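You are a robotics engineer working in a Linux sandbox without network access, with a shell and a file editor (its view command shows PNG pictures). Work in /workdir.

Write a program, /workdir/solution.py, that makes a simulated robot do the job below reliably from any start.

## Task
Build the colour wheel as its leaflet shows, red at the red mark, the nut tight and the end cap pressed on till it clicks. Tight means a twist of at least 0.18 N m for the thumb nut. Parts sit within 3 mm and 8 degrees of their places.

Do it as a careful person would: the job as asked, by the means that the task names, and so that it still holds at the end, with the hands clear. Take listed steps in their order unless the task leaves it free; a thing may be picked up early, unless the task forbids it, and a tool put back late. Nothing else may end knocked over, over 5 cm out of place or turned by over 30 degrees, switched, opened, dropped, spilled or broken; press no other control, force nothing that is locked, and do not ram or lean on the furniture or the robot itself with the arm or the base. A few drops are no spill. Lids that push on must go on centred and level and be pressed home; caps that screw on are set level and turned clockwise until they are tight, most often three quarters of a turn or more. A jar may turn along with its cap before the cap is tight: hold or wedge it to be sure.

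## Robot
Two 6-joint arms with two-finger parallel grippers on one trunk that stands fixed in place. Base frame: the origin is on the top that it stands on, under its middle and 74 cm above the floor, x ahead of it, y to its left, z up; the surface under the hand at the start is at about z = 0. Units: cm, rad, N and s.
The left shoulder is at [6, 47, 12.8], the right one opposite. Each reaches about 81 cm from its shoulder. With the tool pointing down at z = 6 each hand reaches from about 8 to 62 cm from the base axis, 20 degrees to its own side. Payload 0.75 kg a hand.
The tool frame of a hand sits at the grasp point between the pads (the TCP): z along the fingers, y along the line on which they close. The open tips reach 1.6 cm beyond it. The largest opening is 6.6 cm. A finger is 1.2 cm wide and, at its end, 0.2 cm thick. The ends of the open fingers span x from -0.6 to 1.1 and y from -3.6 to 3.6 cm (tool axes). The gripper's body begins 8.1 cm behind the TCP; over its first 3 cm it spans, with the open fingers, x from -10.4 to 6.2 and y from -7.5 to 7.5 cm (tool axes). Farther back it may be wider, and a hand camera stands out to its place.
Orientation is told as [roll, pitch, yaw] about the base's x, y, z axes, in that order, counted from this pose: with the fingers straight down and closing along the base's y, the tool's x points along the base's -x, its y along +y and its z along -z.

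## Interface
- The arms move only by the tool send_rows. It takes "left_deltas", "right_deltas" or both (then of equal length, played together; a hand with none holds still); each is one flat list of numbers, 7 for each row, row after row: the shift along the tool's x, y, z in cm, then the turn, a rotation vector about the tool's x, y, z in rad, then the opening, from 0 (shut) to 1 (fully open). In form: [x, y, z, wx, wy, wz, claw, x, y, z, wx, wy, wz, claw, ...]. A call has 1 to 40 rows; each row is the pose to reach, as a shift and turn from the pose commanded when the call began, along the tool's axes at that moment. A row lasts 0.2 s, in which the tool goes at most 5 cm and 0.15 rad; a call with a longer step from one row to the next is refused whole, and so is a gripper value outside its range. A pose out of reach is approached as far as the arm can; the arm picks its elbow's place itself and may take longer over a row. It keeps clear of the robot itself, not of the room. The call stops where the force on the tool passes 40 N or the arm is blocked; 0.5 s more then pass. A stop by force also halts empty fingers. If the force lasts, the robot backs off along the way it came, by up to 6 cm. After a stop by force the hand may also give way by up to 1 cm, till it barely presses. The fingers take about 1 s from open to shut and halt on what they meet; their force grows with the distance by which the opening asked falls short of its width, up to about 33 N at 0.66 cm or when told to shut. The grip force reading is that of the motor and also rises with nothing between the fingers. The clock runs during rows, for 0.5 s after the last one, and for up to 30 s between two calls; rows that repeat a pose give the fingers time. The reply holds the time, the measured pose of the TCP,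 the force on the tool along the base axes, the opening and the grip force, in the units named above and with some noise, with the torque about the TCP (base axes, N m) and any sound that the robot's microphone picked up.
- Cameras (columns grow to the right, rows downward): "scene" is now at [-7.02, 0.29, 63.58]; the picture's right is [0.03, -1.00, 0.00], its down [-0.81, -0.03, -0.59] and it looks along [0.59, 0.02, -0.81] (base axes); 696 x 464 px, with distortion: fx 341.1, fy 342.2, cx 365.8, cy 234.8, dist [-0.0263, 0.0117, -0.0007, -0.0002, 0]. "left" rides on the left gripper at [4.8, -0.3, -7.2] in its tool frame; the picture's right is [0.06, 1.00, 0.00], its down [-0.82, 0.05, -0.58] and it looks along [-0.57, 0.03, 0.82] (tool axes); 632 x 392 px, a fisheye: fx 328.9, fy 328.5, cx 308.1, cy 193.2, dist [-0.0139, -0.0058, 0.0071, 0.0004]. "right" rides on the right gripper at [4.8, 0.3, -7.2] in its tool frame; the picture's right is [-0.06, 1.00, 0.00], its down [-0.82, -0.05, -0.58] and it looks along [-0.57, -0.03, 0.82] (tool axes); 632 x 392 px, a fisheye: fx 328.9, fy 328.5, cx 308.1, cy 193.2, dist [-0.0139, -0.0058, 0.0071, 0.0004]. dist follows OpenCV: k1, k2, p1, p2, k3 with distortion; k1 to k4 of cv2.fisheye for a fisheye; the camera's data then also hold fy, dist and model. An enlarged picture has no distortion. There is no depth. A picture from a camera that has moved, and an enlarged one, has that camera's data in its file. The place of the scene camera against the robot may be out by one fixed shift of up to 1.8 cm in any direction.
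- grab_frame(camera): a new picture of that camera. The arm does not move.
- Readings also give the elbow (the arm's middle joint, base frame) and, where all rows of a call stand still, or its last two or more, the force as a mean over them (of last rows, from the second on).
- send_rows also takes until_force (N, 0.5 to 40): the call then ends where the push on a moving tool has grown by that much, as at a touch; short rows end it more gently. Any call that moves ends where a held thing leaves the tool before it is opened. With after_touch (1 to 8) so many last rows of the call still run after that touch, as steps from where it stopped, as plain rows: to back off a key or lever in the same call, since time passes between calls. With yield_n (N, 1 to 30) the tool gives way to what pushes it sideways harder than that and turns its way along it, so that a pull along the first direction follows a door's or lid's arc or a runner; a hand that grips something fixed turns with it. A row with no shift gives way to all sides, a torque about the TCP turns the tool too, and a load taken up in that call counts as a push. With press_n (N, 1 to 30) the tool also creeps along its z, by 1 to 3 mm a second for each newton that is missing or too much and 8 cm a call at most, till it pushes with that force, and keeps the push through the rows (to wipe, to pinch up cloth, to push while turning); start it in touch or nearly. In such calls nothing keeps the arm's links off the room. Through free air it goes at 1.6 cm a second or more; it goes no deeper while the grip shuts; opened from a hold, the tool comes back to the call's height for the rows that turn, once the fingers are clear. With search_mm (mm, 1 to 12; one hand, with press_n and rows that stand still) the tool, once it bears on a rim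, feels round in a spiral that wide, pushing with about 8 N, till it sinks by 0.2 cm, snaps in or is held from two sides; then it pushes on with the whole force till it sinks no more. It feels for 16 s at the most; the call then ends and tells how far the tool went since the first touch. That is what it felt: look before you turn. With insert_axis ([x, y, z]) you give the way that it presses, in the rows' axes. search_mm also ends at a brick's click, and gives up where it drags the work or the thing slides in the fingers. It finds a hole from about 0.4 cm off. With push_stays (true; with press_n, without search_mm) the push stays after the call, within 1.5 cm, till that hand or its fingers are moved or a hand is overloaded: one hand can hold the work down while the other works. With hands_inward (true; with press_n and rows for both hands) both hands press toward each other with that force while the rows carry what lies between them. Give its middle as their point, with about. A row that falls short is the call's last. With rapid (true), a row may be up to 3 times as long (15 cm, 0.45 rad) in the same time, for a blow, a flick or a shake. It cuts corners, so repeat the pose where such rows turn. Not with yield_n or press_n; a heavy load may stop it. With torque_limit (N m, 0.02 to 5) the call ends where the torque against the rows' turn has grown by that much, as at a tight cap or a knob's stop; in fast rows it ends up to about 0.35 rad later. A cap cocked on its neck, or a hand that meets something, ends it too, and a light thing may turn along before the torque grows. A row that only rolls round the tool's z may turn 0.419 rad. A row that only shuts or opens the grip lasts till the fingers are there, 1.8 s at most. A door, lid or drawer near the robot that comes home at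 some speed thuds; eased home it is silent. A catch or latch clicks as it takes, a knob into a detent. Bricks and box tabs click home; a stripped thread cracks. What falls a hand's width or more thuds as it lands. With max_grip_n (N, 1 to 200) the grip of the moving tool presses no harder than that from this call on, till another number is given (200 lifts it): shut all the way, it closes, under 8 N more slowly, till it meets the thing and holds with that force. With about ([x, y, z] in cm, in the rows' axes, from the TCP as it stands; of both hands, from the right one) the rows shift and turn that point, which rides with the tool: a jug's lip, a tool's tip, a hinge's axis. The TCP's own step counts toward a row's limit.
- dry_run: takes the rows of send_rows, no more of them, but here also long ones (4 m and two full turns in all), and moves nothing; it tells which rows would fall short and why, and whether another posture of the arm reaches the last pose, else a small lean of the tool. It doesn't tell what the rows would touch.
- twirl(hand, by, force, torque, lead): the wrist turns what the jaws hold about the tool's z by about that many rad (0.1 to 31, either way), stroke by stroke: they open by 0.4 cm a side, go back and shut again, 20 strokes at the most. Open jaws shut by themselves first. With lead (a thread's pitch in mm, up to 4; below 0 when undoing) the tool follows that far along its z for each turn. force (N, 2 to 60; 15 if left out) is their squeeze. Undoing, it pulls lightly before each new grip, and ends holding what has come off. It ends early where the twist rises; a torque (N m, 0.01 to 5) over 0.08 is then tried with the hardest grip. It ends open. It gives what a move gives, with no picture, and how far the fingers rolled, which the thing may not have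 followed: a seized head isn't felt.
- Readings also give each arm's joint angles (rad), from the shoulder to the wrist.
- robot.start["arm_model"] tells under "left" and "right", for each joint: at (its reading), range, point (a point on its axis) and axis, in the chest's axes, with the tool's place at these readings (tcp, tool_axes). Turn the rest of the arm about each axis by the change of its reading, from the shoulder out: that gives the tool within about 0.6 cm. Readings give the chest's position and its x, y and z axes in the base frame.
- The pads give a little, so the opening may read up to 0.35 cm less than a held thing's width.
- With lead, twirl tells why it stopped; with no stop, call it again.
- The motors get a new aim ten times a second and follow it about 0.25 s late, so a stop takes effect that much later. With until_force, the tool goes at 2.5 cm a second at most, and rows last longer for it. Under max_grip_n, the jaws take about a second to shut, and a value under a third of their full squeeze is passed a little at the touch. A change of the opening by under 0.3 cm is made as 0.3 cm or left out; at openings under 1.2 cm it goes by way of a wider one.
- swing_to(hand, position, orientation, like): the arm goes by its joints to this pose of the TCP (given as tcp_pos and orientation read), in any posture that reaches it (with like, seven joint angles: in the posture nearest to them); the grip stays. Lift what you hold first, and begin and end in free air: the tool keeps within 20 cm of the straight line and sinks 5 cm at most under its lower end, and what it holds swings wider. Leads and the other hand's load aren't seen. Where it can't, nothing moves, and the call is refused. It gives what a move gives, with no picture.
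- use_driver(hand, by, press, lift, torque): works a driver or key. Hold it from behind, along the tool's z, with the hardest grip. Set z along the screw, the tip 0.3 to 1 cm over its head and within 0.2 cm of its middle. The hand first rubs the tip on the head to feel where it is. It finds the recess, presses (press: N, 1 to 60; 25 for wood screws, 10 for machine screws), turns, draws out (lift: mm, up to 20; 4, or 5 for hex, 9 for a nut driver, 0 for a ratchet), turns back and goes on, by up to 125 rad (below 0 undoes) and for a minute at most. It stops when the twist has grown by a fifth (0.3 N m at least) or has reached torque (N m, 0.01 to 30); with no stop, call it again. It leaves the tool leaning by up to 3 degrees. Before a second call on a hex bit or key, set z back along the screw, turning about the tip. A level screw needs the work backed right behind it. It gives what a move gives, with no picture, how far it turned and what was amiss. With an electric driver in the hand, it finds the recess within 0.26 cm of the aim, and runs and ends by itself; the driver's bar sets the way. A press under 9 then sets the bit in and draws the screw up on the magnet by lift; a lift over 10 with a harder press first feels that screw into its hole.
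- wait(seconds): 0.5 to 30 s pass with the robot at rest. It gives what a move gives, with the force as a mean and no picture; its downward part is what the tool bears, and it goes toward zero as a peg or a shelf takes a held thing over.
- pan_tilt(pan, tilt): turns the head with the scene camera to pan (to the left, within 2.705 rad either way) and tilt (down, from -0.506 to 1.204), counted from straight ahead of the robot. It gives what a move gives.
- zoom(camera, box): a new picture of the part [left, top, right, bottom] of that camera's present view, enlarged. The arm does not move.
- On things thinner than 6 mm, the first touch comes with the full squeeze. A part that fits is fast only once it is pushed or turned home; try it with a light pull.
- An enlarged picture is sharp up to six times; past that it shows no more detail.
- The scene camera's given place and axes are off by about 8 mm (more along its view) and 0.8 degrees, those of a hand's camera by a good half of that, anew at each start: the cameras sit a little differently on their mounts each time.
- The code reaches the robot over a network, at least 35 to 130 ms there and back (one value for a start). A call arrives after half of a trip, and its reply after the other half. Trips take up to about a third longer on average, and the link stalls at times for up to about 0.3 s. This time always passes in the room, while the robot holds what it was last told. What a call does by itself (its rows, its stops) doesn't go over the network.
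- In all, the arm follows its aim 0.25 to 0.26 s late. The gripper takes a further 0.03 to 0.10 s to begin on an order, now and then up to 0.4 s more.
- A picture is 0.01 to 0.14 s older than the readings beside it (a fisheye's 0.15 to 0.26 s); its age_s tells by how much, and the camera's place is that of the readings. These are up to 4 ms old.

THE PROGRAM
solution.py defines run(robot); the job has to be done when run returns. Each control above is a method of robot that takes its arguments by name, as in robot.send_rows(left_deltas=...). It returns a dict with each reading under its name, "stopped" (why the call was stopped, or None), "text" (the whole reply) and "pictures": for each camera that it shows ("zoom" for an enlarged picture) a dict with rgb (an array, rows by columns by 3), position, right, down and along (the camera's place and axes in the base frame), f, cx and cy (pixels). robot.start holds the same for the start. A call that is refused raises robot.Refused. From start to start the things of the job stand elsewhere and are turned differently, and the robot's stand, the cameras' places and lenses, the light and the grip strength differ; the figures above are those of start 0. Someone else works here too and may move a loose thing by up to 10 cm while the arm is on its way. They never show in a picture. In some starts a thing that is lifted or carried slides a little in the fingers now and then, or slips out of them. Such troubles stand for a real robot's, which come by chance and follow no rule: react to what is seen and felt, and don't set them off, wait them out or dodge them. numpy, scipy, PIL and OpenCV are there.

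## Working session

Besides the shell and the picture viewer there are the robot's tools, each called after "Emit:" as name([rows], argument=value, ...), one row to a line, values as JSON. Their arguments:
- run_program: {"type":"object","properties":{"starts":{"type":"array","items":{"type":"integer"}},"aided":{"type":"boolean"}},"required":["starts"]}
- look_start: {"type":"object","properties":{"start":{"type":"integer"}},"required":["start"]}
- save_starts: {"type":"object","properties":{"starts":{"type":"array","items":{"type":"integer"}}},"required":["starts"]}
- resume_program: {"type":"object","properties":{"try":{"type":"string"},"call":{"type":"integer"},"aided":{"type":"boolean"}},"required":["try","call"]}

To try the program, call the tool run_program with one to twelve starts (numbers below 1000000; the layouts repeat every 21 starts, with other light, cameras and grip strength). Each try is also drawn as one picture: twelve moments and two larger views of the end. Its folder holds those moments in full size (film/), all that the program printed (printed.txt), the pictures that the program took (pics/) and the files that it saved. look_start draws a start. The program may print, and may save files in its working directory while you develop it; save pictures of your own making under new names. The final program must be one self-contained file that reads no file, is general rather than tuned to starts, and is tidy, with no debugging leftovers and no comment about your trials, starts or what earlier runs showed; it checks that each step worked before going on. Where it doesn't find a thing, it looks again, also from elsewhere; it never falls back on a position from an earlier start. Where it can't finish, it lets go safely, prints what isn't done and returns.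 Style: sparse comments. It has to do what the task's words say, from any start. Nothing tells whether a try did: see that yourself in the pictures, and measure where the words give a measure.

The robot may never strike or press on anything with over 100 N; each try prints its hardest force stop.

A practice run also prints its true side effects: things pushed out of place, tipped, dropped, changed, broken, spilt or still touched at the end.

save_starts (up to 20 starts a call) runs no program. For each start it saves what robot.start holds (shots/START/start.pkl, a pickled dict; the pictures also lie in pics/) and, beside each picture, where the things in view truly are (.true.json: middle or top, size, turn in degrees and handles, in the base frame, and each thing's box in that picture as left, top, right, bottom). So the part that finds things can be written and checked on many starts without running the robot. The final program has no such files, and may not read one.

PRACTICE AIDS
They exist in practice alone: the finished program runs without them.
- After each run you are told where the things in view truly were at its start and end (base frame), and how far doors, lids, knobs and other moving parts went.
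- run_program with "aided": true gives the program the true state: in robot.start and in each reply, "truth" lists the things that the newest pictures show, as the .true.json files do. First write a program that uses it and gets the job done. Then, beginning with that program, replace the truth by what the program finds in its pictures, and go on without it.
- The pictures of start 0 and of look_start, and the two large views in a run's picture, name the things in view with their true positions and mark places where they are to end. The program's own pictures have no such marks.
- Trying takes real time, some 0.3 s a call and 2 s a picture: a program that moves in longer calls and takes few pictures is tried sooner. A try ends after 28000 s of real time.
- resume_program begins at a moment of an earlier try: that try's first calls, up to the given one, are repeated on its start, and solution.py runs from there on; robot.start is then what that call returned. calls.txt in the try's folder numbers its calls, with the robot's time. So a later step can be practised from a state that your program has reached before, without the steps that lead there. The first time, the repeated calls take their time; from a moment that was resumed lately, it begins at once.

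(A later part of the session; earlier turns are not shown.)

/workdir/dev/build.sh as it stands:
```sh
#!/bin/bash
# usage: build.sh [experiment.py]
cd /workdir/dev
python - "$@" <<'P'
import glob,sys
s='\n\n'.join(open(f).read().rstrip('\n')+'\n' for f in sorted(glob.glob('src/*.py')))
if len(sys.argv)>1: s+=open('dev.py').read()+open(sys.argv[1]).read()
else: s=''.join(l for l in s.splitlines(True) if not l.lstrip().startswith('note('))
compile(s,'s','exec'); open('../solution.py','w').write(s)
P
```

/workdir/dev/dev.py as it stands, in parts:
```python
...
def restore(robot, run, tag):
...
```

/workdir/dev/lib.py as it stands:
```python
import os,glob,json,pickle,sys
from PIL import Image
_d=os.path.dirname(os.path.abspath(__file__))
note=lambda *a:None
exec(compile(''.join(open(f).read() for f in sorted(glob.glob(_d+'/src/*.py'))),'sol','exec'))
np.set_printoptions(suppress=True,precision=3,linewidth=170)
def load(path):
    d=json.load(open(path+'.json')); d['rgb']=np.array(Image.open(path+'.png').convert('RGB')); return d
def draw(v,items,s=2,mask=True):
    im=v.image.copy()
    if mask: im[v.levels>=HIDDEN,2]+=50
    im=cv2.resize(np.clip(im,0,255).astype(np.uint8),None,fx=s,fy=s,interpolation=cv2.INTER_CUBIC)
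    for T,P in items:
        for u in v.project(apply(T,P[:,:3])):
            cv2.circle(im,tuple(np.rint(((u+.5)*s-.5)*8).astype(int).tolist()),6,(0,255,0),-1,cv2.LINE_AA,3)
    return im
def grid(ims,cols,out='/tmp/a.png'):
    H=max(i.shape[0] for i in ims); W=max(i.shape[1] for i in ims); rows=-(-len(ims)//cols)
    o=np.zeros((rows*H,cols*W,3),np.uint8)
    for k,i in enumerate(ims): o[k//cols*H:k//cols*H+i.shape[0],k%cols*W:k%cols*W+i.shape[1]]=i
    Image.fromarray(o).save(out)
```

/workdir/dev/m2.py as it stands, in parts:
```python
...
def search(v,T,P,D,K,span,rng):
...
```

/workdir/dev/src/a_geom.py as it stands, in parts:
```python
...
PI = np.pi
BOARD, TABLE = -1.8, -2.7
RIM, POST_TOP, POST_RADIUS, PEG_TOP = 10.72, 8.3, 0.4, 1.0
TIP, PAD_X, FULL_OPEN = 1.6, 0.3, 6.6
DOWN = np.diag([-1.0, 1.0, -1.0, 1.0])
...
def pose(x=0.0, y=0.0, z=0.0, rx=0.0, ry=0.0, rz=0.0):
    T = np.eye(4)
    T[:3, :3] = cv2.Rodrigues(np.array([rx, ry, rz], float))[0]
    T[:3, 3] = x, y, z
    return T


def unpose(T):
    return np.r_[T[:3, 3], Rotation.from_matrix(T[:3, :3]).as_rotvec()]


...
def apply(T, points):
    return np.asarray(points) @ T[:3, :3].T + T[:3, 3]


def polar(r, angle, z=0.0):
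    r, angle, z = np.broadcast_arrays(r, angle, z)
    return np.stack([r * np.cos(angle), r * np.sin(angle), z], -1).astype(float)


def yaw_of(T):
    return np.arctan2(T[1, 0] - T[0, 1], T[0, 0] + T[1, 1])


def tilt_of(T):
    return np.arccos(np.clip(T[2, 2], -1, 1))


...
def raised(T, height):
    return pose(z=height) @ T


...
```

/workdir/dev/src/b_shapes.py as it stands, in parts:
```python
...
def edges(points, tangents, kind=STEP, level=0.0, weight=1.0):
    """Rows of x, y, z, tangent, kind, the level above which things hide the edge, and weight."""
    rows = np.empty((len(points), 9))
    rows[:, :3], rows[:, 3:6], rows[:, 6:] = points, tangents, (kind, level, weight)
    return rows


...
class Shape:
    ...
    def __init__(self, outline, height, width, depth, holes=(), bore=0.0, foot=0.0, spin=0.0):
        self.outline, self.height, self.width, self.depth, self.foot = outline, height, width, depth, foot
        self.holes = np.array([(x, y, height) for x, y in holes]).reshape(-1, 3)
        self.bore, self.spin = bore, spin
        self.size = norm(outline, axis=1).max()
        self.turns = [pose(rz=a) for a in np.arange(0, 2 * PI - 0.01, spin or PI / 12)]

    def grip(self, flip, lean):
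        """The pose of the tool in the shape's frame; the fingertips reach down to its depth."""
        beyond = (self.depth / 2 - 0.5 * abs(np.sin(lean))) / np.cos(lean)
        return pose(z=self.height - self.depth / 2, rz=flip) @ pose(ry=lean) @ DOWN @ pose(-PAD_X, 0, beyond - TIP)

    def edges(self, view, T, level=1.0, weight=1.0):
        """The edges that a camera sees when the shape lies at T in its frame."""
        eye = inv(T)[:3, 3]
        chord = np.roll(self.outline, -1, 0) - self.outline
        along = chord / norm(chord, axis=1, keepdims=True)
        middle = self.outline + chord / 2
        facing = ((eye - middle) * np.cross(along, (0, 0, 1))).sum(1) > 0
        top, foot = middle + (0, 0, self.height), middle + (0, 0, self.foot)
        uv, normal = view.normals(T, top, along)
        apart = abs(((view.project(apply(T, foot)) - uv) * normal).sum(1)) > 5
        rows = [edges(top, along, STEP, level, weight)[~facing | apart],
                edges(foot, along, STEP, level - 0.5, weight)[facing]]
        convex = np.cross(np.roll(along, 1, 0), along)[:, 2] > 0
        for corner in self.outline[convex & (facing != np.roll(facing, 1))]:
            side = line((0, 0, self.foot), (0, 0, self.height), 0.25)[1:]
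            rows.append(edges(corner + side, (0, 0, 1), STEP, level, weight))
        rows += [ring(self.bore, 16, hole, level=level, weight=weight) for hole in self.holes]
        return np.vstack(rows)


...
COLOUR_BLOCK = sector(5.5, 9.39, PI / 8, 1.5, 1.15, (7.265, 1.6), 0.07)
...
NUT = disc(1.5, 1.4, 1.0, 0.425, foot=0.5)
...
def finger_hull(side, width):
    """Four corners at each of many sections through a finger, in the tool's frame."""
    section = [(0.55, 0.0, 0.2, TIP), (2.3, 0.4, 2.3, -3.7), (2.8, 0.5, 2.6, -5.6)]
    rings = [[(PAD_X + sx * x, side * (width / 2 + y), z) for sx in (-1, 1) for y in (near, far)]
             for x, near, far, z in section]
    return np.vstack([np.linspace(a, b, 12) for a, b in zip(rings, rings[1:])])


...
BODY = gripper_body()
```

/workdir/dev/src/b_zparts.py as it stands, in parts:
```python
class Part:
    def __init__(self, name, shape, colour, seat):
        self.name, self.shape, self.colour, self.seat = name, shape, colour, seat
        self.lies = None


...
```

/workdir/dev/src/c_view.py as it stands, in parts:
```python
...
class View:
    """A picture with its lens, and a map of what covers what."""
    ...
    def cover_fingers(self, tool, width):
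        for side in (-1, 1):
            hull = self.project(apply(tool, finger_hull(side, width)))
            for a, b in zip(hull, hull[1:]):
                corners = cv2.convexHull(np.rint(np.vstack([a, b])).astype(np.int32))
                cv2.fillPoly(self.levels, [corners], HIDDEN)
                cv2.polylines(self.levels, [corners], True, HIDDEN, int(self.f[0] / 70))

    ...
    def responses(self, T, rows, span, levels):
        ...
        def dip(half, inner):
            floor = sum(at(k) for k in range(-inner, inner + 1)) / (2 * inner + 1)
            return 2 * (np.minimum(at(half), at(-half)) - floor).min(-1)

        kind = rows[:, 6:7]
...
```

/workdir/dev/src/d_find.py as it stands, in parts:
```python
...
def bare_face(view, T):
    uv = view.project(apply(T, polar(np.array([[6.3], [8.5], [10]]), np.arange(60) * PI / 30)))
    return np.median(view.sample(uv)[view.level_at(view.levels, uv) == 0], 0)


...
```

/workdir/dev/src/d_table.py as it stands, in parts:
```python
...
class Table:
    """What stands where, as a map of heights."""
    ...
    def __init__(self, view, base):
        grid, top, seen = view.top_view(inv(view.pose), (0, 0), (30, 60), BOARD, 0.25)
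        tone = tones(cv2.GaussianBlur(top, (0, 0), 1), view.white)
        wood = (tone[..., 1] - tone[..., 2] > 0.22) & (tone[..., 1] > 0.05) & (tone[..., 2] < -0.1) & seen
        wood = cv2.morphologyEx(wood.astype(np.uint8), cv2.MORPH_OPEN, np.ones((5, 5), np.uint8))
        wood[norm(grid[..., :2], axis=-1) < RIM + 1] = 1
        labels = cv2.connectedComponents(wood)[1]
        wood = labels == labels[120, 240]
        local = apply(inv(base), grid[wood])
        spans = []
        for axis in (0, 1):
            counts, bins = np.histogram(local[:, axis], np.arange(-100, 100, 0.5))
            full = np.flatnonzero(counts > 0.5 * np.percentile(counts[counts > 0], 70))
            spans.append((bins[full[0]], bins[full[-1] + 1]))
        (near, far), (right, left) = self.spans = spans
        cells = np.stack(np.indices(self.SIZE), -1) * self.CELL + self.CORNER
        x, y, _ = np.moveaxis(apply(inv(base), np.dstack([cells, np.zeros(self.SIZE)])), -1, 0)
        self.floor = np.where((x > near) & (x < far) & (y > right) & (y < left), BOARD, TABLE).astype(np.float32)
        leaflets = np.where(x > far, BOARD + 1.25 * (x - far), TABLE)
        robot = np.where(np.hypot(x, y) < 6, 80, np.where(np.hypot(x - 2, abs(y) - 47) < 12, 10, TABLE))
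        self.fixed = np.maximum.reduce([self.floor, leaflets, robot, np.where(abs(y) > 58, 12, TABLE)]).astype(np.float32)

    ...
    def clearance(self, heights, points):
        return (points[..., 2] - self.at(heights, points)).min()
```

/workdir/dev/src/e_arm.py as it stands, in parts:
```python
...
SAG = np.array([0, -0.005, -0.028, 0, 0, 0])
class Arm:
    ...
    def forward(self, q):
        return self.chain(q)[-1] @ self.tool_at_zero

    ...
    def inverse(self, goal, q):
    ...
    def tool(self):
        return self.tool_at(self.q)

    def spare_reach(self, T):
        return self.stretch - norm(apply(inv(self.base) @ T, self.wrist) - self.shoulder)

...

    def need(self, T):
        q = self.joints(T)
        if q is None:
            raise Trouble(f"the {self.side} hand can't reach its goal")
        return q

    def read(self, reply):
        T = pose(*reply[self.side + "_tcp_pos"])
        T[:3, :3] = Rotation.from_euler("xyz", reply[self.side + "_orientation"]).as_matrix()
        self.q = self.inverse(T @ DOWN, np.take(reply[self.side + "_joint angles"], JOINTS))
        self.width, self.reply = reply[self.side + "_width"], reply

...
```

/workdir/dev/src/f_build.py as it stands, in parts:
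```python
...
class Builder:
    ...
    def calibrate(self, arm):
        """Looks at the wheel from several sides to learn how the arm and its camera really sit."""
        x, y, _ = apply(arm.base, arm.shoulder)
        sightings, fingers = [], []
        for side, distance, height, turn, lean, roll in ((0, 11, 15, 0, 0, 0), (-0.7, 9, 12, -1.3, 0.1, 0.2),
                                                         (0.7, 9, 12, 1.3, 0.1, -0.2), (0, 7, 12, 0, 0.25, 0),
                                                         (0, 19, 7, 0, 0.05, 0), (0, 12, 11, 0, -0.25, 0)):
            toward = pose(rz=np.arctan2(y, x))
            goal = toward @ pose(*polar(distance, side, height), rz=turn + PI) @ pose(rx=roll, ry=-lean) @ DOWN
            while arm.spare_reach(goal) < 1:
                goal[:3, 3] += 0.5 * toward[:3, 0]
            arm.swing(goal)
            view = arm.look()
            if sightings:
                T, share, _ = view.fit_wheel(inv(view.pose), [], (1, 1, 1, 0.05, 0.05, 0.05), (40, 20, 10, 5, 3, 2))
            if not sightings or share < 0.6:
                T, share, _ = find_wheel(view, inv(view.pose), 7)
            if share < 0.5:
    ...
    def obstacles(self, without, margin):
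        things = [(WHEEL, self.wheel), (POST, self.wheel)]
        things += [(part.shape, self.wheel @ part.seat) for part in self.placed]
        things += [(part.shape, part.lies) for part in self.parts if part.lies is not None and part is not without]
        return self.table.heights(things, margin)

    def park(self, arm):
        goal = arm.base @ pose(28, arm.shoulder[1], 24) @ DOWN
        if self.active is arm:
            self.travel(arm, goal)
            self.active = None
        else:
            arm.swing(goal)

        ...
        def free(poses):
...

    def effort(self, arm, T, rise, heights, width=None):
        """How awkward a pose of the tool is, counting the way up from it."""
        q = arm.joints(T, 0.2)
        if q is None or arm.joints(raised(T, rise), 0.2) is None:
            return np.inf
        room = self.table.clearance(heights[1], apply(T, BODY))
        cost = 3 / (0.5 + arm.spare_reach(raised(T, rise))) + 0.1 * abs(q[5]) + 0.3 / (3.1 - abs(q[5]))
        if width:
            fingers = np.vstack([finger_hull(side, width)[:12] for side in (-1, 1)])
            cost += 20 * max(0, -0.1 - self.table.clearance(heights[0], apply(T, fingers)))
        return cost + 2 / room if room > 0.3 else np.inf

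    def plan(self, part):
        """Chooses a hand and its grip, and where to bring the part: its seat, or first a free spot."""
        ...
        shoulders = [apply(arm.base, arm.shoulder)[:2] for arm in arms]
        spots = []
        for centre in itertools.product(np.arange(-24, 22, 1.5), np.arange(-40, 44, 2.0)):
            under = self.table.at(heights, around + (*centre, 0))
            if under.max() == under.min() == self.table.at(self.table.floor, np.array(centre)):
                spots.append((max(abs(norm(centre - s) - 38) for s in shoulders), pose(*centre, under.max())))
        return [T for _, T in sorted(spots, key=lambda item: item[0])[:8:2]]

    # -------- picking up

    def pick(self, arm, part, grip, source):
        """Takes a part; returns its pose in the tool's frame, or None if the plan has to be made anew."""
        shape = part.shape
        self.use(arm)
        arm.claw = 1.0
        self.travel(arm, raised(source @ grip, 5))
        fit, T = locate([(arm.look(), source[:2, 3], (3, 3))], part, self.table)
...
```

```bash
cd /workdir/dev; python - <<'E'
import pickle,re,collections
o=pickle.load(open('../runs/008_start0/dry.pkl','rb')); D=collections.defaultdict(str)
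for s,z,l,y,q6,t in o:
    m=re.search(r'\(row (\d+): ([^;]*);',t)
    D[s,z,l,y]+=(f' {26-(int(m[1])-3):3d}{"B" if "body" in m[2] else "("+m[2][:25]+")"}' if m else ' '+t[:40])
for k,v in D.items(): print(k,v)
E
python - <<'E'
import json,numpy as np
P=[]
for s in range(20):
    for t in json.load(open(f'/workdir/shots/{s}/pics/000_scene.true.json'))['things']:
        if t['centre'][0]<20.5: P.append((t['centre'][0],t['centre'][1],s,t['name'].split()[0],t['tilt']))
print([p for p in sorted(P)])
E
```

```text
('right', 2, 0, -40)   17B  22B  22B  20B
('right', 2, 0, -34)   10B  18B  18B  15B
('right', 2, 0, -28)   10B  10B  10B  10B
('right', 2, 0, -20)   12B  12B  12B  12B
('right', 2, 0, -12)   14B  14B  14B  14B
('right', 2, 0, -8)   15B  15B  15B  15B
('right', 2, 0, -4)   16B  16B  16B  16B
('right', 2, 0, 0)   17B  17B  17B  17B
('right', 2, 0, 4)   18B  18B  18B  18B
('right', 2, 0, 8)   27(the arm is stretched)  27(the arm is stretched)  27(the arm is stretched)  27(the arm is stretched)
('right', 2, 0, 12)   27(the arm is stretched)  27(the arm is stretched)  27(the arm is stretched)  27(the arm is stretched)
('right', 2, 0.3, -40)   25B
('right', 2, 0.3, -34)   21B
('right', 2, 0.3, -28)   10B
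('right', 2, 0.3, -20)   12B
('right', 2, 0.3, -12)   14B
('right', 2, 0.3, -8)   15B
('right', 2, 0.3, -4)   16B
('right', 2, 0.3, 0)   17B
('right', 2, 0.3, 4)   18B
('right', 2, 0.3, 8)   27(the arm is stretched)
('right', 2, 0.3, 12)   27(the arm is stretched)
('right', 8, 0, -40)   16B  20B  20B  16B
('right', 8, 0, -34)    9B  15B  15B   9B
('right', 8, 0, -28)   10B  10B  10B  10B
('right', 8, 0, -20)   12B  12B  12B  12B
('right', 8, 0, -12)   14B  14B  14B  14B
('right', 8, 0, -8)   15B  15B  15B  15B
('right', 8, 0, -4)   16B  16B  16B  16B
('right', 8, 0, 0)   17B  17B  17B  17B
('right', 8, 0, 4)   18B  18B  18B  18B
('right', 8, 0, 8)   27(the arm is stretched)  27(the arm is stretched)  27(the arm is stretched)  27(the arm is stretched)
('right', 8, 0, 12)   27(the arm is stretched)  27(the arm is stretched)  27(the arm is stretched)  27(the arm is stretched)
('left', 2, 0, -8)   14B  14B  15B  14B
('left', 2, 0, 0)   16B  16B  16B  16B
('left', 2, 0, 8)   27(the arm is stretched)  27(the arm is stretched)  27(the arm is stretched)  27(the arm is stretched)
[(2.8, 28.9, 2, 'blue', 0), (5.4, -16.5, 19, 'red', 0), (5.4, 13.2, 2, 'yellow', 0), (6.6, 29.8, 10, 'blue', 0), (6.7, 17.2, 15, 'blue', 0), (7.2, -11.5, 18, 'red', 0), (7.6, -27.3, 10, 'red', 0), (7.9, -24.9, 14, 'red', 0), (7.9, -12.9, 7, 'purple', 0), (8.5, -24.6, 17, 'red', 0), (9.4, -25.6, 18, 'purple', 0), (9.4, 33.2, 9, 'blue', 0), (9.8, 21.8, 7, 'blue', 0), (10.6, 3.9, 3, 'yellow', 0), (10.6, 31.8, 14, 'blue', 0), (10.8, 24.2, 18, 'yellow', 0), (11.4, 22.0, 6, 'yellow', 0), (11.5, -4.1, 6, 'blue', 0), (12.7, 2.3, 1, 'blue', 0), (12.7, 27.5, 12, 'blue', 0), (13.0, -9.2, 16, 'red', 0), (13.1, -4.0, 11, 'red', 0), (13.7, 16.4, 17, 'blue', 0), (13.9, -8.6, 1, 'red', 0), (14.5, -21.7, 16, 'purple', 0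), (14.5, -8.4, 9, 'purple', 0), (14.7, 8.2, 0, 'yellow', 0), (17.3, 11.7, 5, 'yellow', 9), (17.8, -16.3, 4, 'red', 10), (17.8, 31.0, 5, 'blue', 9), (17.9, 28.8, 19, 'blue', 0), (17.9, 36.0, 0, 'blue', 10), (18.1, 26.4, 13, 'yellow', 8), (18.2, -21.3, 13, 'red', 10), (18.3, 16.2, 12, 'yellow', 10), (18.5, 16.8, 1, 'yellow', 9), (18.6, -38.3, 7, 'red', 13), (18.7, -38.6, 6, 'purple', 11), (18.9, -26.9, 3, 'red', 10), (18.9, -22.2, 5, 'red', 11), (18.9, 22.4, 8, 'yellow', 10), (19.2, 34.5, 13, 'blue', 12), (19.4, -24.8, 2, 'red', 13), (19.5, 11.9, 16, 'yellow', 11), (19.5, 30.1, 8, 'blue', 11), (19.8, -40.7, 19, 'purple', 14), (19.8, -37.8, 2, 'purple', 15), (19.8, 23.3, 9, 'yellow', 12), (20.0, 24.2, 16, 'blue', 20), (20.4, -39.5, 15, 'purple', 18)]
```

```bash
cd /workdir/dev; cat > x2.py <<'E'
def run(robot):
    import re
    b = Builder(robot)
    for a in b.arms: b.park(a)
    f=open('dry.txt','w')
    def dry(a,Ts):
        o=inv(a.forward(a.q+SAG+a.slack)); rows=[]
        for T in Ts: rows+=[*unpose(o@T),1.0]
        try: return robot.dry_run(**{a.side+'_deltas':[float(v) for v in rows]})['text']
        except robot.Refused as e: return 'REF '+str(e)
    for a in b.arms:
        sgn=1 if a.side=='right' else -1
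        for r,z in ((20,2),(30,2),(45,2),(30,15),(30,30),(45,25),(20,25)) if sgn>0 else ((30,2),):
            H=np.r_[0.4,0.8,1.1,np.arange(1.25,1.55,0.01)]
            t=dry(a,[pose(6+r*np.cos(h),sgn*(-47+r*np.sin(h)),z,rz=sgn*h)@DOWN for h in H])
            m=re.search(r'\(row (\d+): (.*)',t)
            print(a.side,r,z,H[int(m[1])-1].round(3) if m else t, m[2] if m else '',file=f)
    a=b.arms[0]
    for p in ((7.5,-2.7,6),(10,-4,6),(14,-4,6),(5.4,-16.5,2),(7.6,-27.3,2),(-3,-25,6),(-10,-30,6),(-20,-40,6)):
        for yaw in (0,1.5):
            print(p,yaw,dry(a,[pose(20,-25,12,rz=yaw/2)@DOWN,pose(*p,rz=yaw)@DOWN]),file=f)
    f.close()
    for p in ((5.4,-16.5,10),(10,-4,10),(7.6,-27.3,10)):
        try:
            r=robot.swing_to(hand='right',position=list(p),orientation=[0,0,1.3]); print(r['right_tcp_pos'],r['right_joint angles'])
        except robot.Refused as e: print(p,e)
E
./build.sh x2.py
```

```text
(no output)
```

Emit:
run_program(starts=[19])

```text
start 19: the program ran to its end; ended at 9 s after 29 calls; force stops 0; side effects: none; picture: runs/009_start19/film.png
truly, at the start (base frame, cm): red colour block middle [5.4, -16.5, 0.8], turned 122.0 degrees; orange colour block middle [36.5, -39.1, 1.7], turned -11.0 degrees; yellow colour block middle [21.5, 15.8, 1.7], turned -65.0 degrees; green colour block middle [44.5, 39.1, 1.4], turned 21.0 degrees; teal colour block middle [33.5, -28.7, 1.7], turned -82.0 degrees; blue colour block middle [17.9, 28.8, 0.8], turned -71.0 degrees; purple colour block middle [19.8, -40.7, 1.4], turned -129.0 degrees; pink colour block middle [35.5, 38.4, 1.5], turned -85.0 degrees; white shade block middle [35.0, 14.1, 2.3], turned -132.0 degrees; grey shade block middle [46.2, -41.8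, 2.3], turned -124.0 degrees; black shade block middle [46.3, 25.9, 2.3], turned -68.0 degrees; brown shade block middle [41.9, -26.7, 2.3], turned -83.0 degrees; wooden hub middle [44.2, 12.0, 2.8], turned 75.0 degrees; pointer middle [49.2, -4.7, 1.3], turned -87.0 degrees; steel collar middle [45.6, -17.5, 1.3], turned -162.0 degrees; thumb nut middle [49.3, -22.8, 1.6], turned 51.0 degrees
truly, at the end (base frame, cm): red colour block middle [5.4, -16.5, 0.8], turned 122.0 degrees; orange colour block middle [36.5, -39.1, 1.7], turned -11.0 degrees; yellow colour block middle [21.5, 15.8, 1.7], turned -65.0 degrees; green colour block middle [44.5, 39.1, 1.4], turned 21.0 degrees; teal colour block middle [33.5, -28.7, 1.7], turned -82.0 degrees; blue colour block middle [17.9, 28.8, 0.8], turned -71.0 degrees; purple colour block middle [19.8, -40.7, 1.4], turned -129.0 degrees; pink colour block middle [35.5, 38.4, 1.5], turned -85.0 degrees; white shade block middle [35.0, 14.1, 2.3], turned -132.0 degrees; grey shade block middle [46.2, -41.8, 2.3], turned -124.0 degrees; black shade block middle [46.3, 25.9, 2.3], turned -68.0 degrees; brown shade block middle [41.9, -26.7, 2.3], turned -83.0 degrees; wooden hub middle [44.2, 12.0, 2.8], turned 75.0 degrees; pointer middle [49.2, -4.7, 1.3], turned -87.0 degrees; steel collar middle [45.6, -17.5, 1.3], turned -162.0 degrees; thumb nut middle [49.3, -22.8, 1.6], turned 51.0 degrees
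(5.4, -16.5, 10) it found no way there; nothing moved
(10, -4, 10) it found no way there; nothing moved
(7.6, -27.3, 10) it found no way there; nothing moved
```

```bash
cd /workdir; cut -c1-260 runs/009_start19/dry.txt
```

```text
right 20 2 1.35 the arm would meet the robot's body; short by 0.4 cm and 0.017 rad; no clear posture reaches the last pose from here; it does with the tool turned by [0.0, 0.262, 0.0] rad about the base axes)
right 30 2 1.35 the arm would meet the robot's body; short by 0.4 cm and 0.017 rad; no clear posture reaches the last pose from here; it does with the tool turned by [0.017, 0.524, 0.0] rad about the base axes)
right 45 2 1.35 the arm would meet the robot's body; short by 0.6 cm and 0.017 rad; no clear posture reaches the last pose from here)
right 30 15 1.36 the arm would meet the robot's body; short by 0.5 cm and 0.017 rad; no clear posture reaches the last pose from here; it does with the tool turned by [0.017, 0.524, 0.0] rad about the base axes)
right 30 30 1.37 the arm would meet the robot's body; short by 0.5 cm and 0.017 rad; no clear posture reaches the last pose from here; it does with the tool turned by [0.017, 0.524, 0.0] rad about the base axes)
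right 45 25 1.36 the arm would meet the robot's body; short by 0.6 cm and 0.017 rad; no clear posture reaches the last pose from here; it does with the tool turned by [0.017, 0.524, 0.0] rad about the base axes)
right 20 25 1.37 the arm would meet the robot's body; short by 0.4 cm and 0.017 rad; no clear posture reaches the last pose from here; it does with the tool turned by [0.0, 0.262, 0.0] rad about the base axes)
left 30 2 1.35 the arm would meet the robot's body; short by 0.6 cm and 0.017 rad; no clear posture reaches the last pose from here; it does with the tool turned by [-0.017, 0.524, 0.0] rad about the base axes)
(7.5, -2.7, 6) 0 right hand would fall short: row 2 (row 2: the arm would meet the robot's body; short by 13.1 cm and 0.0 rad; no clear posture reaches the last pose from here; it does with the tool turned by [0.0, 0.524, 0.0] rad about the base axes)
(7.5, -2.7, 6) 1.5 right hand would fall short: row 2 (row 2: the arm would meet the robot's body; short by 13.1 cm and 0.367 rad; no clear posture reaches the last pose from here; it does with the tool turned by [0.035, 0.524, 0.0] rad about the base axes)
(10, -4, 6) 0 right hand would fall short: row 2 (row 2: the arm would meet the robot's body; short by 9.9 cm and 0.0 rad; no clear posture reaches the last pose from here; it does with the tool turned by [0.0, 0.524, 0.0] rad about the base axes)
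(10, -4, 6) 1.5 right hand would fall short: row 2 (row 2: the arm would meet the robot's body; short by 9.9 cm and 0.314 rad; no clear posture reaches the last pose from here; it does with the tool turned by [0.035, 0.524, 0.0] rad about the base axes)
(14, -4, 6) 0 right hand would fall short: row 2 (row 2: the arm would meet the robot's body; short by 4.1 cm and 0.0 rad; no clear posture reaches the last pose from here; it does with the tool turned by [-0.192, 0.192, 0.0] rad about the base axes)
(14, -4, 6) 1.5 right hand would fall short: row 2 (row 2: the arm would meet the robot's body; short by 4.1 cm and 0.14 rad; no clear posture reaches the last pose from here; it does with the tool turned by [-0.175, 0.192, 0.0] rad about the base axes)
(5.4, -16.5, 2) 0 right hand would fall short: row 2 (row 2: the arm would meet the robot's body; short by 9.5 cm and 0.0 rad; no clear posture reaches the last pose from here; it does with the tool turned by [0.0, 0.524, 0.0] rad about the base axes)
(5.4, -16.5, 2) 1.5 right hand would fall short: row 2 (row 2: the arm would meet the robot's body; short by 9.4 cm and 0.349 rad; no clear posture reaches the last pose from here; it does with the tool turned by [0.035, 0.524, 0.0] rad about the base axes)
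(7.6, -27.3, 2) 0 right hand would fall short: row 2 (row 2: the arm would meet the robot's body; short by 4.4 cm and 0.0 rad; no clear posture reaches the last pose from here; it does with the tool turned by [0.0, 0.262, 0.0] rad about the base axes)
(7.6, -27.3, 2) 1.5 right hand would fall short: row 2 (row 2: the arm would meet the robot's body; short by 4.3 cm and 0.209 rad; no clear posture reaches the last pose from here; it does with the tool turned by [0.017, 0.262, 0.0] rad about the base axes)
(-3, -25, 6) 0 right hand would fall short: row 2 (row 2: the arm would meet the robot's body; short by 14.7 cm and 0.0 rad; no clear posture reaches the last pose from here)
(-3, -25, 6) 1.5 right hand would fall short: row 2 (row 2: the arm would meet the robot's body; short by 14.7 cm and 0.471 rad; no clear posture reaches the last pose from here)
(-10, -30, 6) 0 right hand would fall short: row 2 (row 2: the arm would meet the robot's body; short by 21.6 cm and 0.0 rad; no clear posture reaches the last pose from here)
(-10, -30, 6) 1.5 right hand would fall short: row 2 (row 2: the arm would meet the robot's body; short by 21.6 cm and 0.524 rad; no clear posture reaches the last pose from here)
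(-20, -40, 6) 0 right hand would fall short: row 2 (row 2: the arm would meet the robot's body; short by 32.8 cm and 0.0 rad; no clear posture reaches the last pose from here)
(-20, -40, 6) 1.5 right hand would fall short: row 2 (row 2: the arm would meet the robot's body; short by 32.8 cm and 0.576 rad; no clear posture reaches the last pose from here)
```

```bash
cd /workdir/dev; export OMP_NUM_THREADS=1 OPENBLAS_NUM_THREADS=1
cat >> lib.py <<'E'
import types
def runlog(run): return pickle.load(open(f'{_d}/../runs/{run}/log.pkl','rb'))
def view_of(run,call,d=None):
    d=d or runlog(run); f=glob.glob(f'{_d}/../runs/{run}/pics/{call:03d}_*.json')[0][:-5]
    v=View(load(f)); v.__dict__.update(d['poses'].get(call,{}))
    if getattr(v,'mount',None) is not None: v.cover_fingers(inv(v.mount),v.width)
    return v
def table_of(d):
    t=Table.__new__(Table); t.__dict__.update(d['table']); return t
E
ls ../runs/007_start0/pics | grep png | tr '\n' ' '; python - <<'E'
from lib import *
import cProfile,pstats
d=runlog('007_start0'); print(list(d['poses']))
t=table_of(d)
c=[((x, y), (14, 17)) for x in (-18, 9) for y in (-31, 2, 35)]
E
```

```text
000_left.png 000_right.png 000_scene.png 005_scene.png 006_zoom.png 007_zoom.png 008_zoom.png 009_zoom.png 010_zoom.png 011_zoom.png 012_zoom.png 015_left.png 017_left.png 020_left.png 022_left.png 025_left.png 027_left.png 031_right.png 034_right.png 037_right.png 039_right.png 042_right.png 044_right.png 047_right.png 049_right.png 058_right.png 082_right.png 085_right.png 093_right.png 111_right.png 113_right.png [4, 5, 6, 7, 8, 9, 10, 11, 13, 15, 17, 19, 21, 23, 26, 28, 30, 32, 34, 36, 38, 40, 47, 68, 70, 77, 93, 95]
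```

```bash
cd /workdir/dev; export OMP_NUM_THREADS=1 OPENBLAS_NUM_THREADS=1; python - <<'E'
def sub(f,a,b):
    s=open(f).read(); assert a in s,(f,a); open(f,'w').write(s.replace(a,b,1))
def cut(f,a,b,new):
    s=open(f).read(); i=s.index(a); j=s.index(b,i) if b else len(s); open(f,'w').write(s[:i]+new+s[j:])
open('ed.py','w').write('''def sub(f,a,b):
    f='/workdir/dev/src/'+f; s=open(f).read(); assert a in s,(f,a); open(f,'w').write(s.replace(a,b,1))
def cut(f,a,b,new):
    f='/workdir/dev/src/'+f; s=open(f).read(); i=s.index(a); j=s.index(b,i) if b else len(s); open(f,'w').write(s[:i]+new+s[j:])
''')
sub('lib.py',"f=glob.glob(f'{_d}/../runs/{run}/pics/{call:03d}_*.json')[0][:-5]",
 "calls=[d['call0']+i for i,l in enumerate(d['log'],1) if l[0] in('zoom','grab_frame')]\n    fs=sorted(glob.glob(f'{_d}/../runs/{run}/pics/*.json'),key=lambda f:int(os.path.basename(f).split('_')[0])); f=fs[len(fs)-len(calls)+calls.index(call)][:-5]")
from ed import sub,cut
sub('a_geom.py','''    return np.asarray(points) @ T[:3, :3].T + T[:3, 3]
''','''    if T.ndim > 2:
        return points @ T[..., :3, :3].swapaxes(-1, -2) + T[..., None, :3, 3]
    return np.asarray(points) @ T[:3, :3].T + T[:3, 3]
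''')
cut('b_shapes.py','        self.turns = ','    def edges(self','''        self.turns = np.array([pose(rz=a) for a in np.arange(0, 2 * PI - 0.01, spin or PI / 12)])

''')
sub('b_zparts.py','class Part:','''class Grip:
    """A way to hold a shape: the tool's pose in the shape's frame, and the width between the pads."""

    def __init__(self, shape, flip, lean, roll=0.0, at=np.eye(4), width=None, cost=0.0):
        self.shape, self.width = shape, width or shape.width
        self.cost = cost + 8 * abs(lean) + 12 * lean ** 2 + 40 * abs(roll)
        self.rough = cost > 0 or roll != 0
        self.opening = min(self.width + 1.2, FULL_OPEN)
        depth = shape.depth - abs(roll) * self.width / 2
        beyond = (depth / 2 - 0.5 * abs(np.sin(lean))) / np.cos(lean)
        self.tool = (at @ pose(z=shape.height - depth / 2, rz=flip) @ pose(rx=roll) @ pose(ry=lean) @ DOWN
                     @ pose(-PAD_X, 0, beyond - TIP))


def grips(shape):
    """The rough ones among them only serve to bring a block from an awkward place to a better one."""
    flips = (0, PI) if shape.spin > PI else (0,)
    found = [Grip(shape, flip, lean) for flip in flips for lean in (0, 0.2, -0.2, 0.35, -0.35) if shape is not NUT or not lean]
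    ways = [(np.eye(4), shape.width, 1.0)]
    if shape is COLOUR_BLOCK:
        ways += [(pose(y=-shape.radius) @ pose(rz=a) @ pose(y=shape.radius), shape.width, 2.0) for a in (-0.22, 0.22)]
        ways.append((pose(y=-1.2, rz=PI / 2), 5.6, 6.0))
    for (at, width, cost), flip, lean, roll in itertools.product(
            ways, flips, (0, 0.2, -0.2, 0.35, -0.35, 0.45, -0.45, -0.55, -0.62), (0, 0.1, -0.1, 0.18, -0.18)):
        if abs(roll) * width < shape.depth - 0.4:
            found.append(Grip(shape, flip, lean, roll, at, width, cost))
    return found


class Part:''')
cut('e_arm.py','    def spare_reach','    def need(','''    def posture(self, T):
        """For poses of the tool: spare reach, the waist's turn toward the trunk, wrist pitch and wrist roll."""
        T = inv(self.base) @ T
        wrist = T[..., :3, :3] @ self.wrist + T[..., :3, 3] - self.shoulder
        distance, heading = norm(wrist, axis=-1), np.arctan2(wrist[..., 1], wrist[..., 0])
        rise = np.arcsin(wrist[..., 2] / distance) - np.arccos(np.minimum(distance / self.stretch, 1))
        forearm, y, z = polar(np.cos(rise), heading, np.sin(rise)), T[..., :3, 1], T[..., :3, 2]
        hinge = np.cross(forearm, z)
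        roll = np.arctan2((np.cross(hinge, y) * z).sum(-1), (hinge * y).sum(-1)) - self.offsets[5]
        return self.stretch - distance, -np.sign(self.shoulder[1]) * heading, np.arccos((forearm * z).sum(-1)), roll

    def strain(self, T):
        """How near to its limits the arm is at poses of the tool; infinite beyond them."""
        spare, waist, pitch, roll = self.posture(T)
        rooms = np.array([(spare - 0.6) / 3, (WAIST - waist) * 10, (self.range[4, 1] - 0.08 - pitch) * 10,
                          (self.range[5, 1] - 0.08 - abs(roll)) * 3])
        return np.where((rooms > 0).all(0), (1 / (0.25 + abs(rooms))).sum(0), np.inf)

    def joints(self, T):
        """The joint readings at which the tool truly is at T, or None if it can't get there."""
        spare, waist, pitch, roll = self.posture(T)
        if spare < 0.25 or waist > WAIST + 0.025:
            return None
        q = np.array([-np.sign(self.shoulder[1]) * waist, 0.2, 1.3, 0, pitch, roll])
        q = self.inverse(inv(self.base) @ T, q) - self.offsets
        return q if (q > self.range[:, 0] + 0.01).all() and (q < self.range[:, 1] - 0.01).all() else None

''')
sub('e_arm.py','SAG = ','WAIST = 1.31\nSAG = ')
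cut('f_build.py','    def effort(','    # -------- picking up','''    def effort(self, arm, grip, places, rise, heights, fingers=True):
        """How awkward it is to hold a shape at each of some places and to lift it, and its best turn there."""
        turned = places[:, None] @ grip.shape.turns
        T = turned @ grip.tool
        cost = (arm.strain(T) + arm.strain(raised(T, rise))) / 2
        T = T[cost < np.inf]
        body = apply(T, BODY)
        room = self.table.clearance(heights[1], body)
        extra = np.where(room > 0.3, 2 / (0.2 + abs(room)), np.inf)
        extra += np.maximum(0, 12 - norm(body[..., :2] - apply(arm.base, arm.shoulder)[:2], axis=-1).min(-1))
        if fingers:
            tips = np.vstack([finger_hull(side, grip.opening)[:12:2].reshape(-1, 3) for side in (-1, 1)])
            extra += 20 * np.maximum(0, -self.table.clearance(heights[0], apply(T, tips)))
        cost[cost < np.inf] += extra
        return cost.min(1), turned[np.arange(len(places)), cost.argmin(1)]

    def plans(self, part):
        """Ways to go on with a part, the easiest first: to its seat, or by way of a free spot."""
        shape = part.shape
        heights = self.obstacles(part, 0.25), self.obstacles(part, 1.0)
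        over = shape.height + 1 if shape.spin > PI else POST_TOP + 1 - part.seat[2, 3]
        ways = list(itertools.product(self.arms, grips(shape)))
        puts = {way: self.effort(*way, (self.wheel @ part.seat)[None], over, heights, False)
                for way in ways if not way[1].rough}
        takes = {way: self.effort(*way, part.lies[None], 4, heights) for way in puts}
        found = [(way[1].cost + takes[way][0][0] + put[0], way, inv(self.wheel) @ target[0], True)
                 for way, (put, target) in puts.items()]
        if min(plan[0] for plan in found) > 12 or part.refused:
            takes = {way: self.effort(*way, part.lies[None], 4, heights) for way in ways}
            easiest = sorted(ways, key=lambda way: way[1].cost + takes[way][0][0])[:8 + 4 * len(part.refused)]
            spots = self.spots(shape, heights[1])
            stops = {way: self.effort(*way, spots, 4, heights) for way in {*easiest, *puts}}
            onward = np.min([way[1].cost + stops[way][0] + put for way, (put, _) in puts.items()], 0)
            onward = np.minimum(onward, 4 + np.min(
                [way[1].cost + stops[way][0] + (stops[way][0] + onward).min() for way in puts], 0))
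            for way in easiest:
                total = way[1].cost + takes[way][0][0] + stops[way][0] + onward + 4
                found.append((total.min(), way, stops[way][1][total.argmin()], False))
        found.sort(key=lambda plan: plan[0])
        return [(cost, *way, takes[way][1][0], target, final) for cost, way, target, final in found if cost < np.inf]

    def spots(self, shape, heights):
        """Poses in which a shape would lie flat and free."""
        centres = np.array(list(itertools.product(np.arange(-20, 12, 2.0), np.arange(-26, 32, 3.0), [0])))
        under = self.table.at(heights, centres[:, None] + polar(
            np.linspace(0, shape.size - 0.3, 5)[:, None], np.arange(24) * PI / 12).reshape(-1, 3))
        centres[:, 2] = self.table.at(self.table.floor, centres)
        return np.array([pose(*centre, rz=yaw) for centre in centres[(under == centres[:, 2:]).all(1)]
                         for yaw in np.arange(0, max(shape.spin, 0.01), PI / 8)])

''')
sub('b_zparts.py','self.lies = None','self.lies, self.refused = None, []')
sub('d_table.py','.min()\n','.min(-1)\n') if False else None
sub('d_table.py','return (points[..., 2] - self.at(heights, points)).min()','return (points[..., 2] - self.at(heights, points)).min(-1)')
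cut('d_table.py','        robot = np.where','    def at(','''        robot = np.where(np.hypot(x, y) < 4, 80, np.where(np.hypot(x - 5, abs(y) - 47) < 8, 8, TABLE))
        self.fixed = np.maximum.reduce([self.floor, leaflets, robot, np.where(abs(y) > 58, 12, TABLE)]).astype(np.float32)

''')
sub('f_build.py','while arm.spare_reach(goal) < 1:','while arm.posture(goal)[0] < 1:')
E
cat > p1.py <<'E'
from lib import *
import time
Ts=pickle.load(open('/tmp/scene_T.pkl','rb'))
def world(s):
    d=pickle.load(open(f'../shots/{s}/start.pkl','rb')); v=View(d['pictures']['scene']); T=Ts[s]
    b=Builder(types.SimpleNamespace(start=d)); W=pose(32.2,.3 if s in (0,4,9,13) else -4.7,2.7)
    v.pose=inv(T); v.white=bare_face(v,T); b.table=Table(v,inv(W))
    for a in b.arms: a.base=inv(W)
    tr={t['name']:t for t in json.load(open(f'../shots/{s}/pics/000_scene.true.json'))['things']}
    for p in b.parts:
        t=[t for n,t in tr.items() if p.name.split()[0] in n.split()]
        if not t: p.lies=pose(17.5,23,BOARD); continue
        t=t[0]; c=t['centre']; p.lies=inv(W)@pose(c[0],c[1],c[2]-p.shape.height/2,rz=np.radians(t['yaw']))
        if t['tilt']>2:
            R=pose(ry=-np.radians(t['tilt'])) if c[0]<25 else pose(rx=-np.sign(c[1])*np.radians(t['tilt']))
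            p.lies=inv(W)@pose(*c)@R@pose(z=-p.shape.height/2,rz=np.radians(t['yaw']))
        elif c[2]-p.shape.height/2>.6: p.lies[2,3]=BOARD
        else: p.lies[2,3]=TABLE
    return b
if __name__=='__main__':
  for s in map(int,sys.argv[1:]):
    b=world(s); t0=time.time(); msg=''
    for p in b.parts:
        for k in range(4):
            pl=b.plans(p)
            if not pl: msg+=f'\n   !!{p.name} {unpose(p.lies)}'; break
            cost,arm,g,src,tgt,final=pl[0]; u=unpose(g.tool@DOWN@pose(rz=-yaw_of(g.tool@DOWN)))
            if not final or cost>9: msg+=f" [{p.name.split()[0]} {cost:.0f} {arm.side[0]} {np.degrees(tilt_of(g.tool@DOWN)):.0f}{'R' if g.rough else ''}{'S' if g.width>5 else ''}"+('' if final else f' ->{tgt[0,3]:.0f},{tgt[1,3]:.0f}')+']'
            if final: break
            p.lies=tgt
        p.lies=None; b.placed.append(p)
    print(s,round(time.time()-t0),np.ravel(b.table.spans),msg,flush=True)
E
(python p1.py 0 1 2 3 4 5 6 7 8 9 > /tmp/o1 2>&1 &  python p1.py 10 11 12 13 14 15 16 17 18 19 > /tmp/o2 2>&1; wait); cat /tmp/o1 /tmp/o2
```

```text
0 3 [ 20.5  53.5 -42.   42.5]  [yellow 16 l 20 ->-8,-14] [purple 11 r 20]
1 6 [ 20.5  53.5 -47.   37. ]  [red 18 r 10R ->-6,-26] [yellow 13 l 0 ->-8,13] [green 12 l 0 ->-8,13] [blue 16 l 20R ->-2,31]
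2 4 [ 20.5  53.5 -47.   37.5]  [yellow 22 l 26R ->-8,13] [blue 25 l 26RS ->-6,31] [purple 10 r 20] [pointer 14 r 6R ->-2,-26]
3 3 [ 20.5  53.5 -47.   37.5]  [yellow 21 l 20R ->-8,13] [green 13 l 0 ->-8,13]
4 1 [ 20.5  53.5 -42.   42.5]  [purple 9 r 20] [pink 10 l 20]
5 2 [ 20.5  53.5 -47.   37.5]  [yellow 16 l 11 ->-8,13]
6 6 [ 20.5  53.5 -47.   35. ]  [yellow 18 l 6R ->-8,13] [blue 15 r 20 ->-8,-26] [purple 23 r 20RS ->-8,-26]
7 5 [ 20.5  53.5 -46.5  37.5]  [red 19 r 11RS ->-6,-26] [yellow 12 l 0 ->-8,13] [purple 23 r 26RS ->-6,-26]
8 3 [ 20.5  53.5 -46.5  37.5]  [yellow 12 l 0 ->-8,13]
9 4 [ 20.5  53.5 -42.   42.5]  [yellow 11 l 11] [blue 23 l 13R ->-6,31] [purple 16 r 20 ->-8,13] [pointer 9 l 20]
10 4 [ 20.5  53.5 -47.   37.5]  [red 9 r 11] [yellow 12 l 0 ->-8,13] [blue 22 l 20RS ->0,31]
11 4 [ 20.5  53.5 -47.   37.5]  [red 14 r 11R ->8,-26] [yellow 12 l 0 ->-8,13]
12 2 [ 20.5  53.5 -47.   37.5]  [yellow 14 l 0 ->-8,13]
13 2 [ 20.5  53.5 -42.   42.5]  [purple 9 r 20] [pointer 12 l 20]
14 5 [ 20.5  53.5 -47.   37.5]  [red 19 r 26R ->-4,-23] [yellow 12 l 0 ->-8,13] [blue 17 l 6R ->-8,31]
15 6 [ 20.5  53.5 -47.   37.5]  [yellow 12 l 0 ->-8,13] [blue 17 l 20R ->-6,31] [purple 25 r 26RS ->-6,-26]
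16 3 [ 20.5  53.5 -47.   37. ]  [yellow 15 l 0 ->-8,13]
17 4 [ 20.5  53.5 -47.   37.5]  [red 17 r 11RS ->-6,-26] [yellow 12 l 0 ->-8,13] [pointer 27 l 26R ->-4,31]
18 4 [ 20.5  53.5 -47.   37.5]  [red 18 r 26R ->-6,-23] [yellow 15 l 11 ->-8,13]
19 7 [ 20.5  53.5 -46.5  37.5]  [red 18 r 26R ->-6,-26] [yellow 12 l 0 ->-8,13] [blue 11 l 0R ->-6,31] [purple 11 r 20]
```

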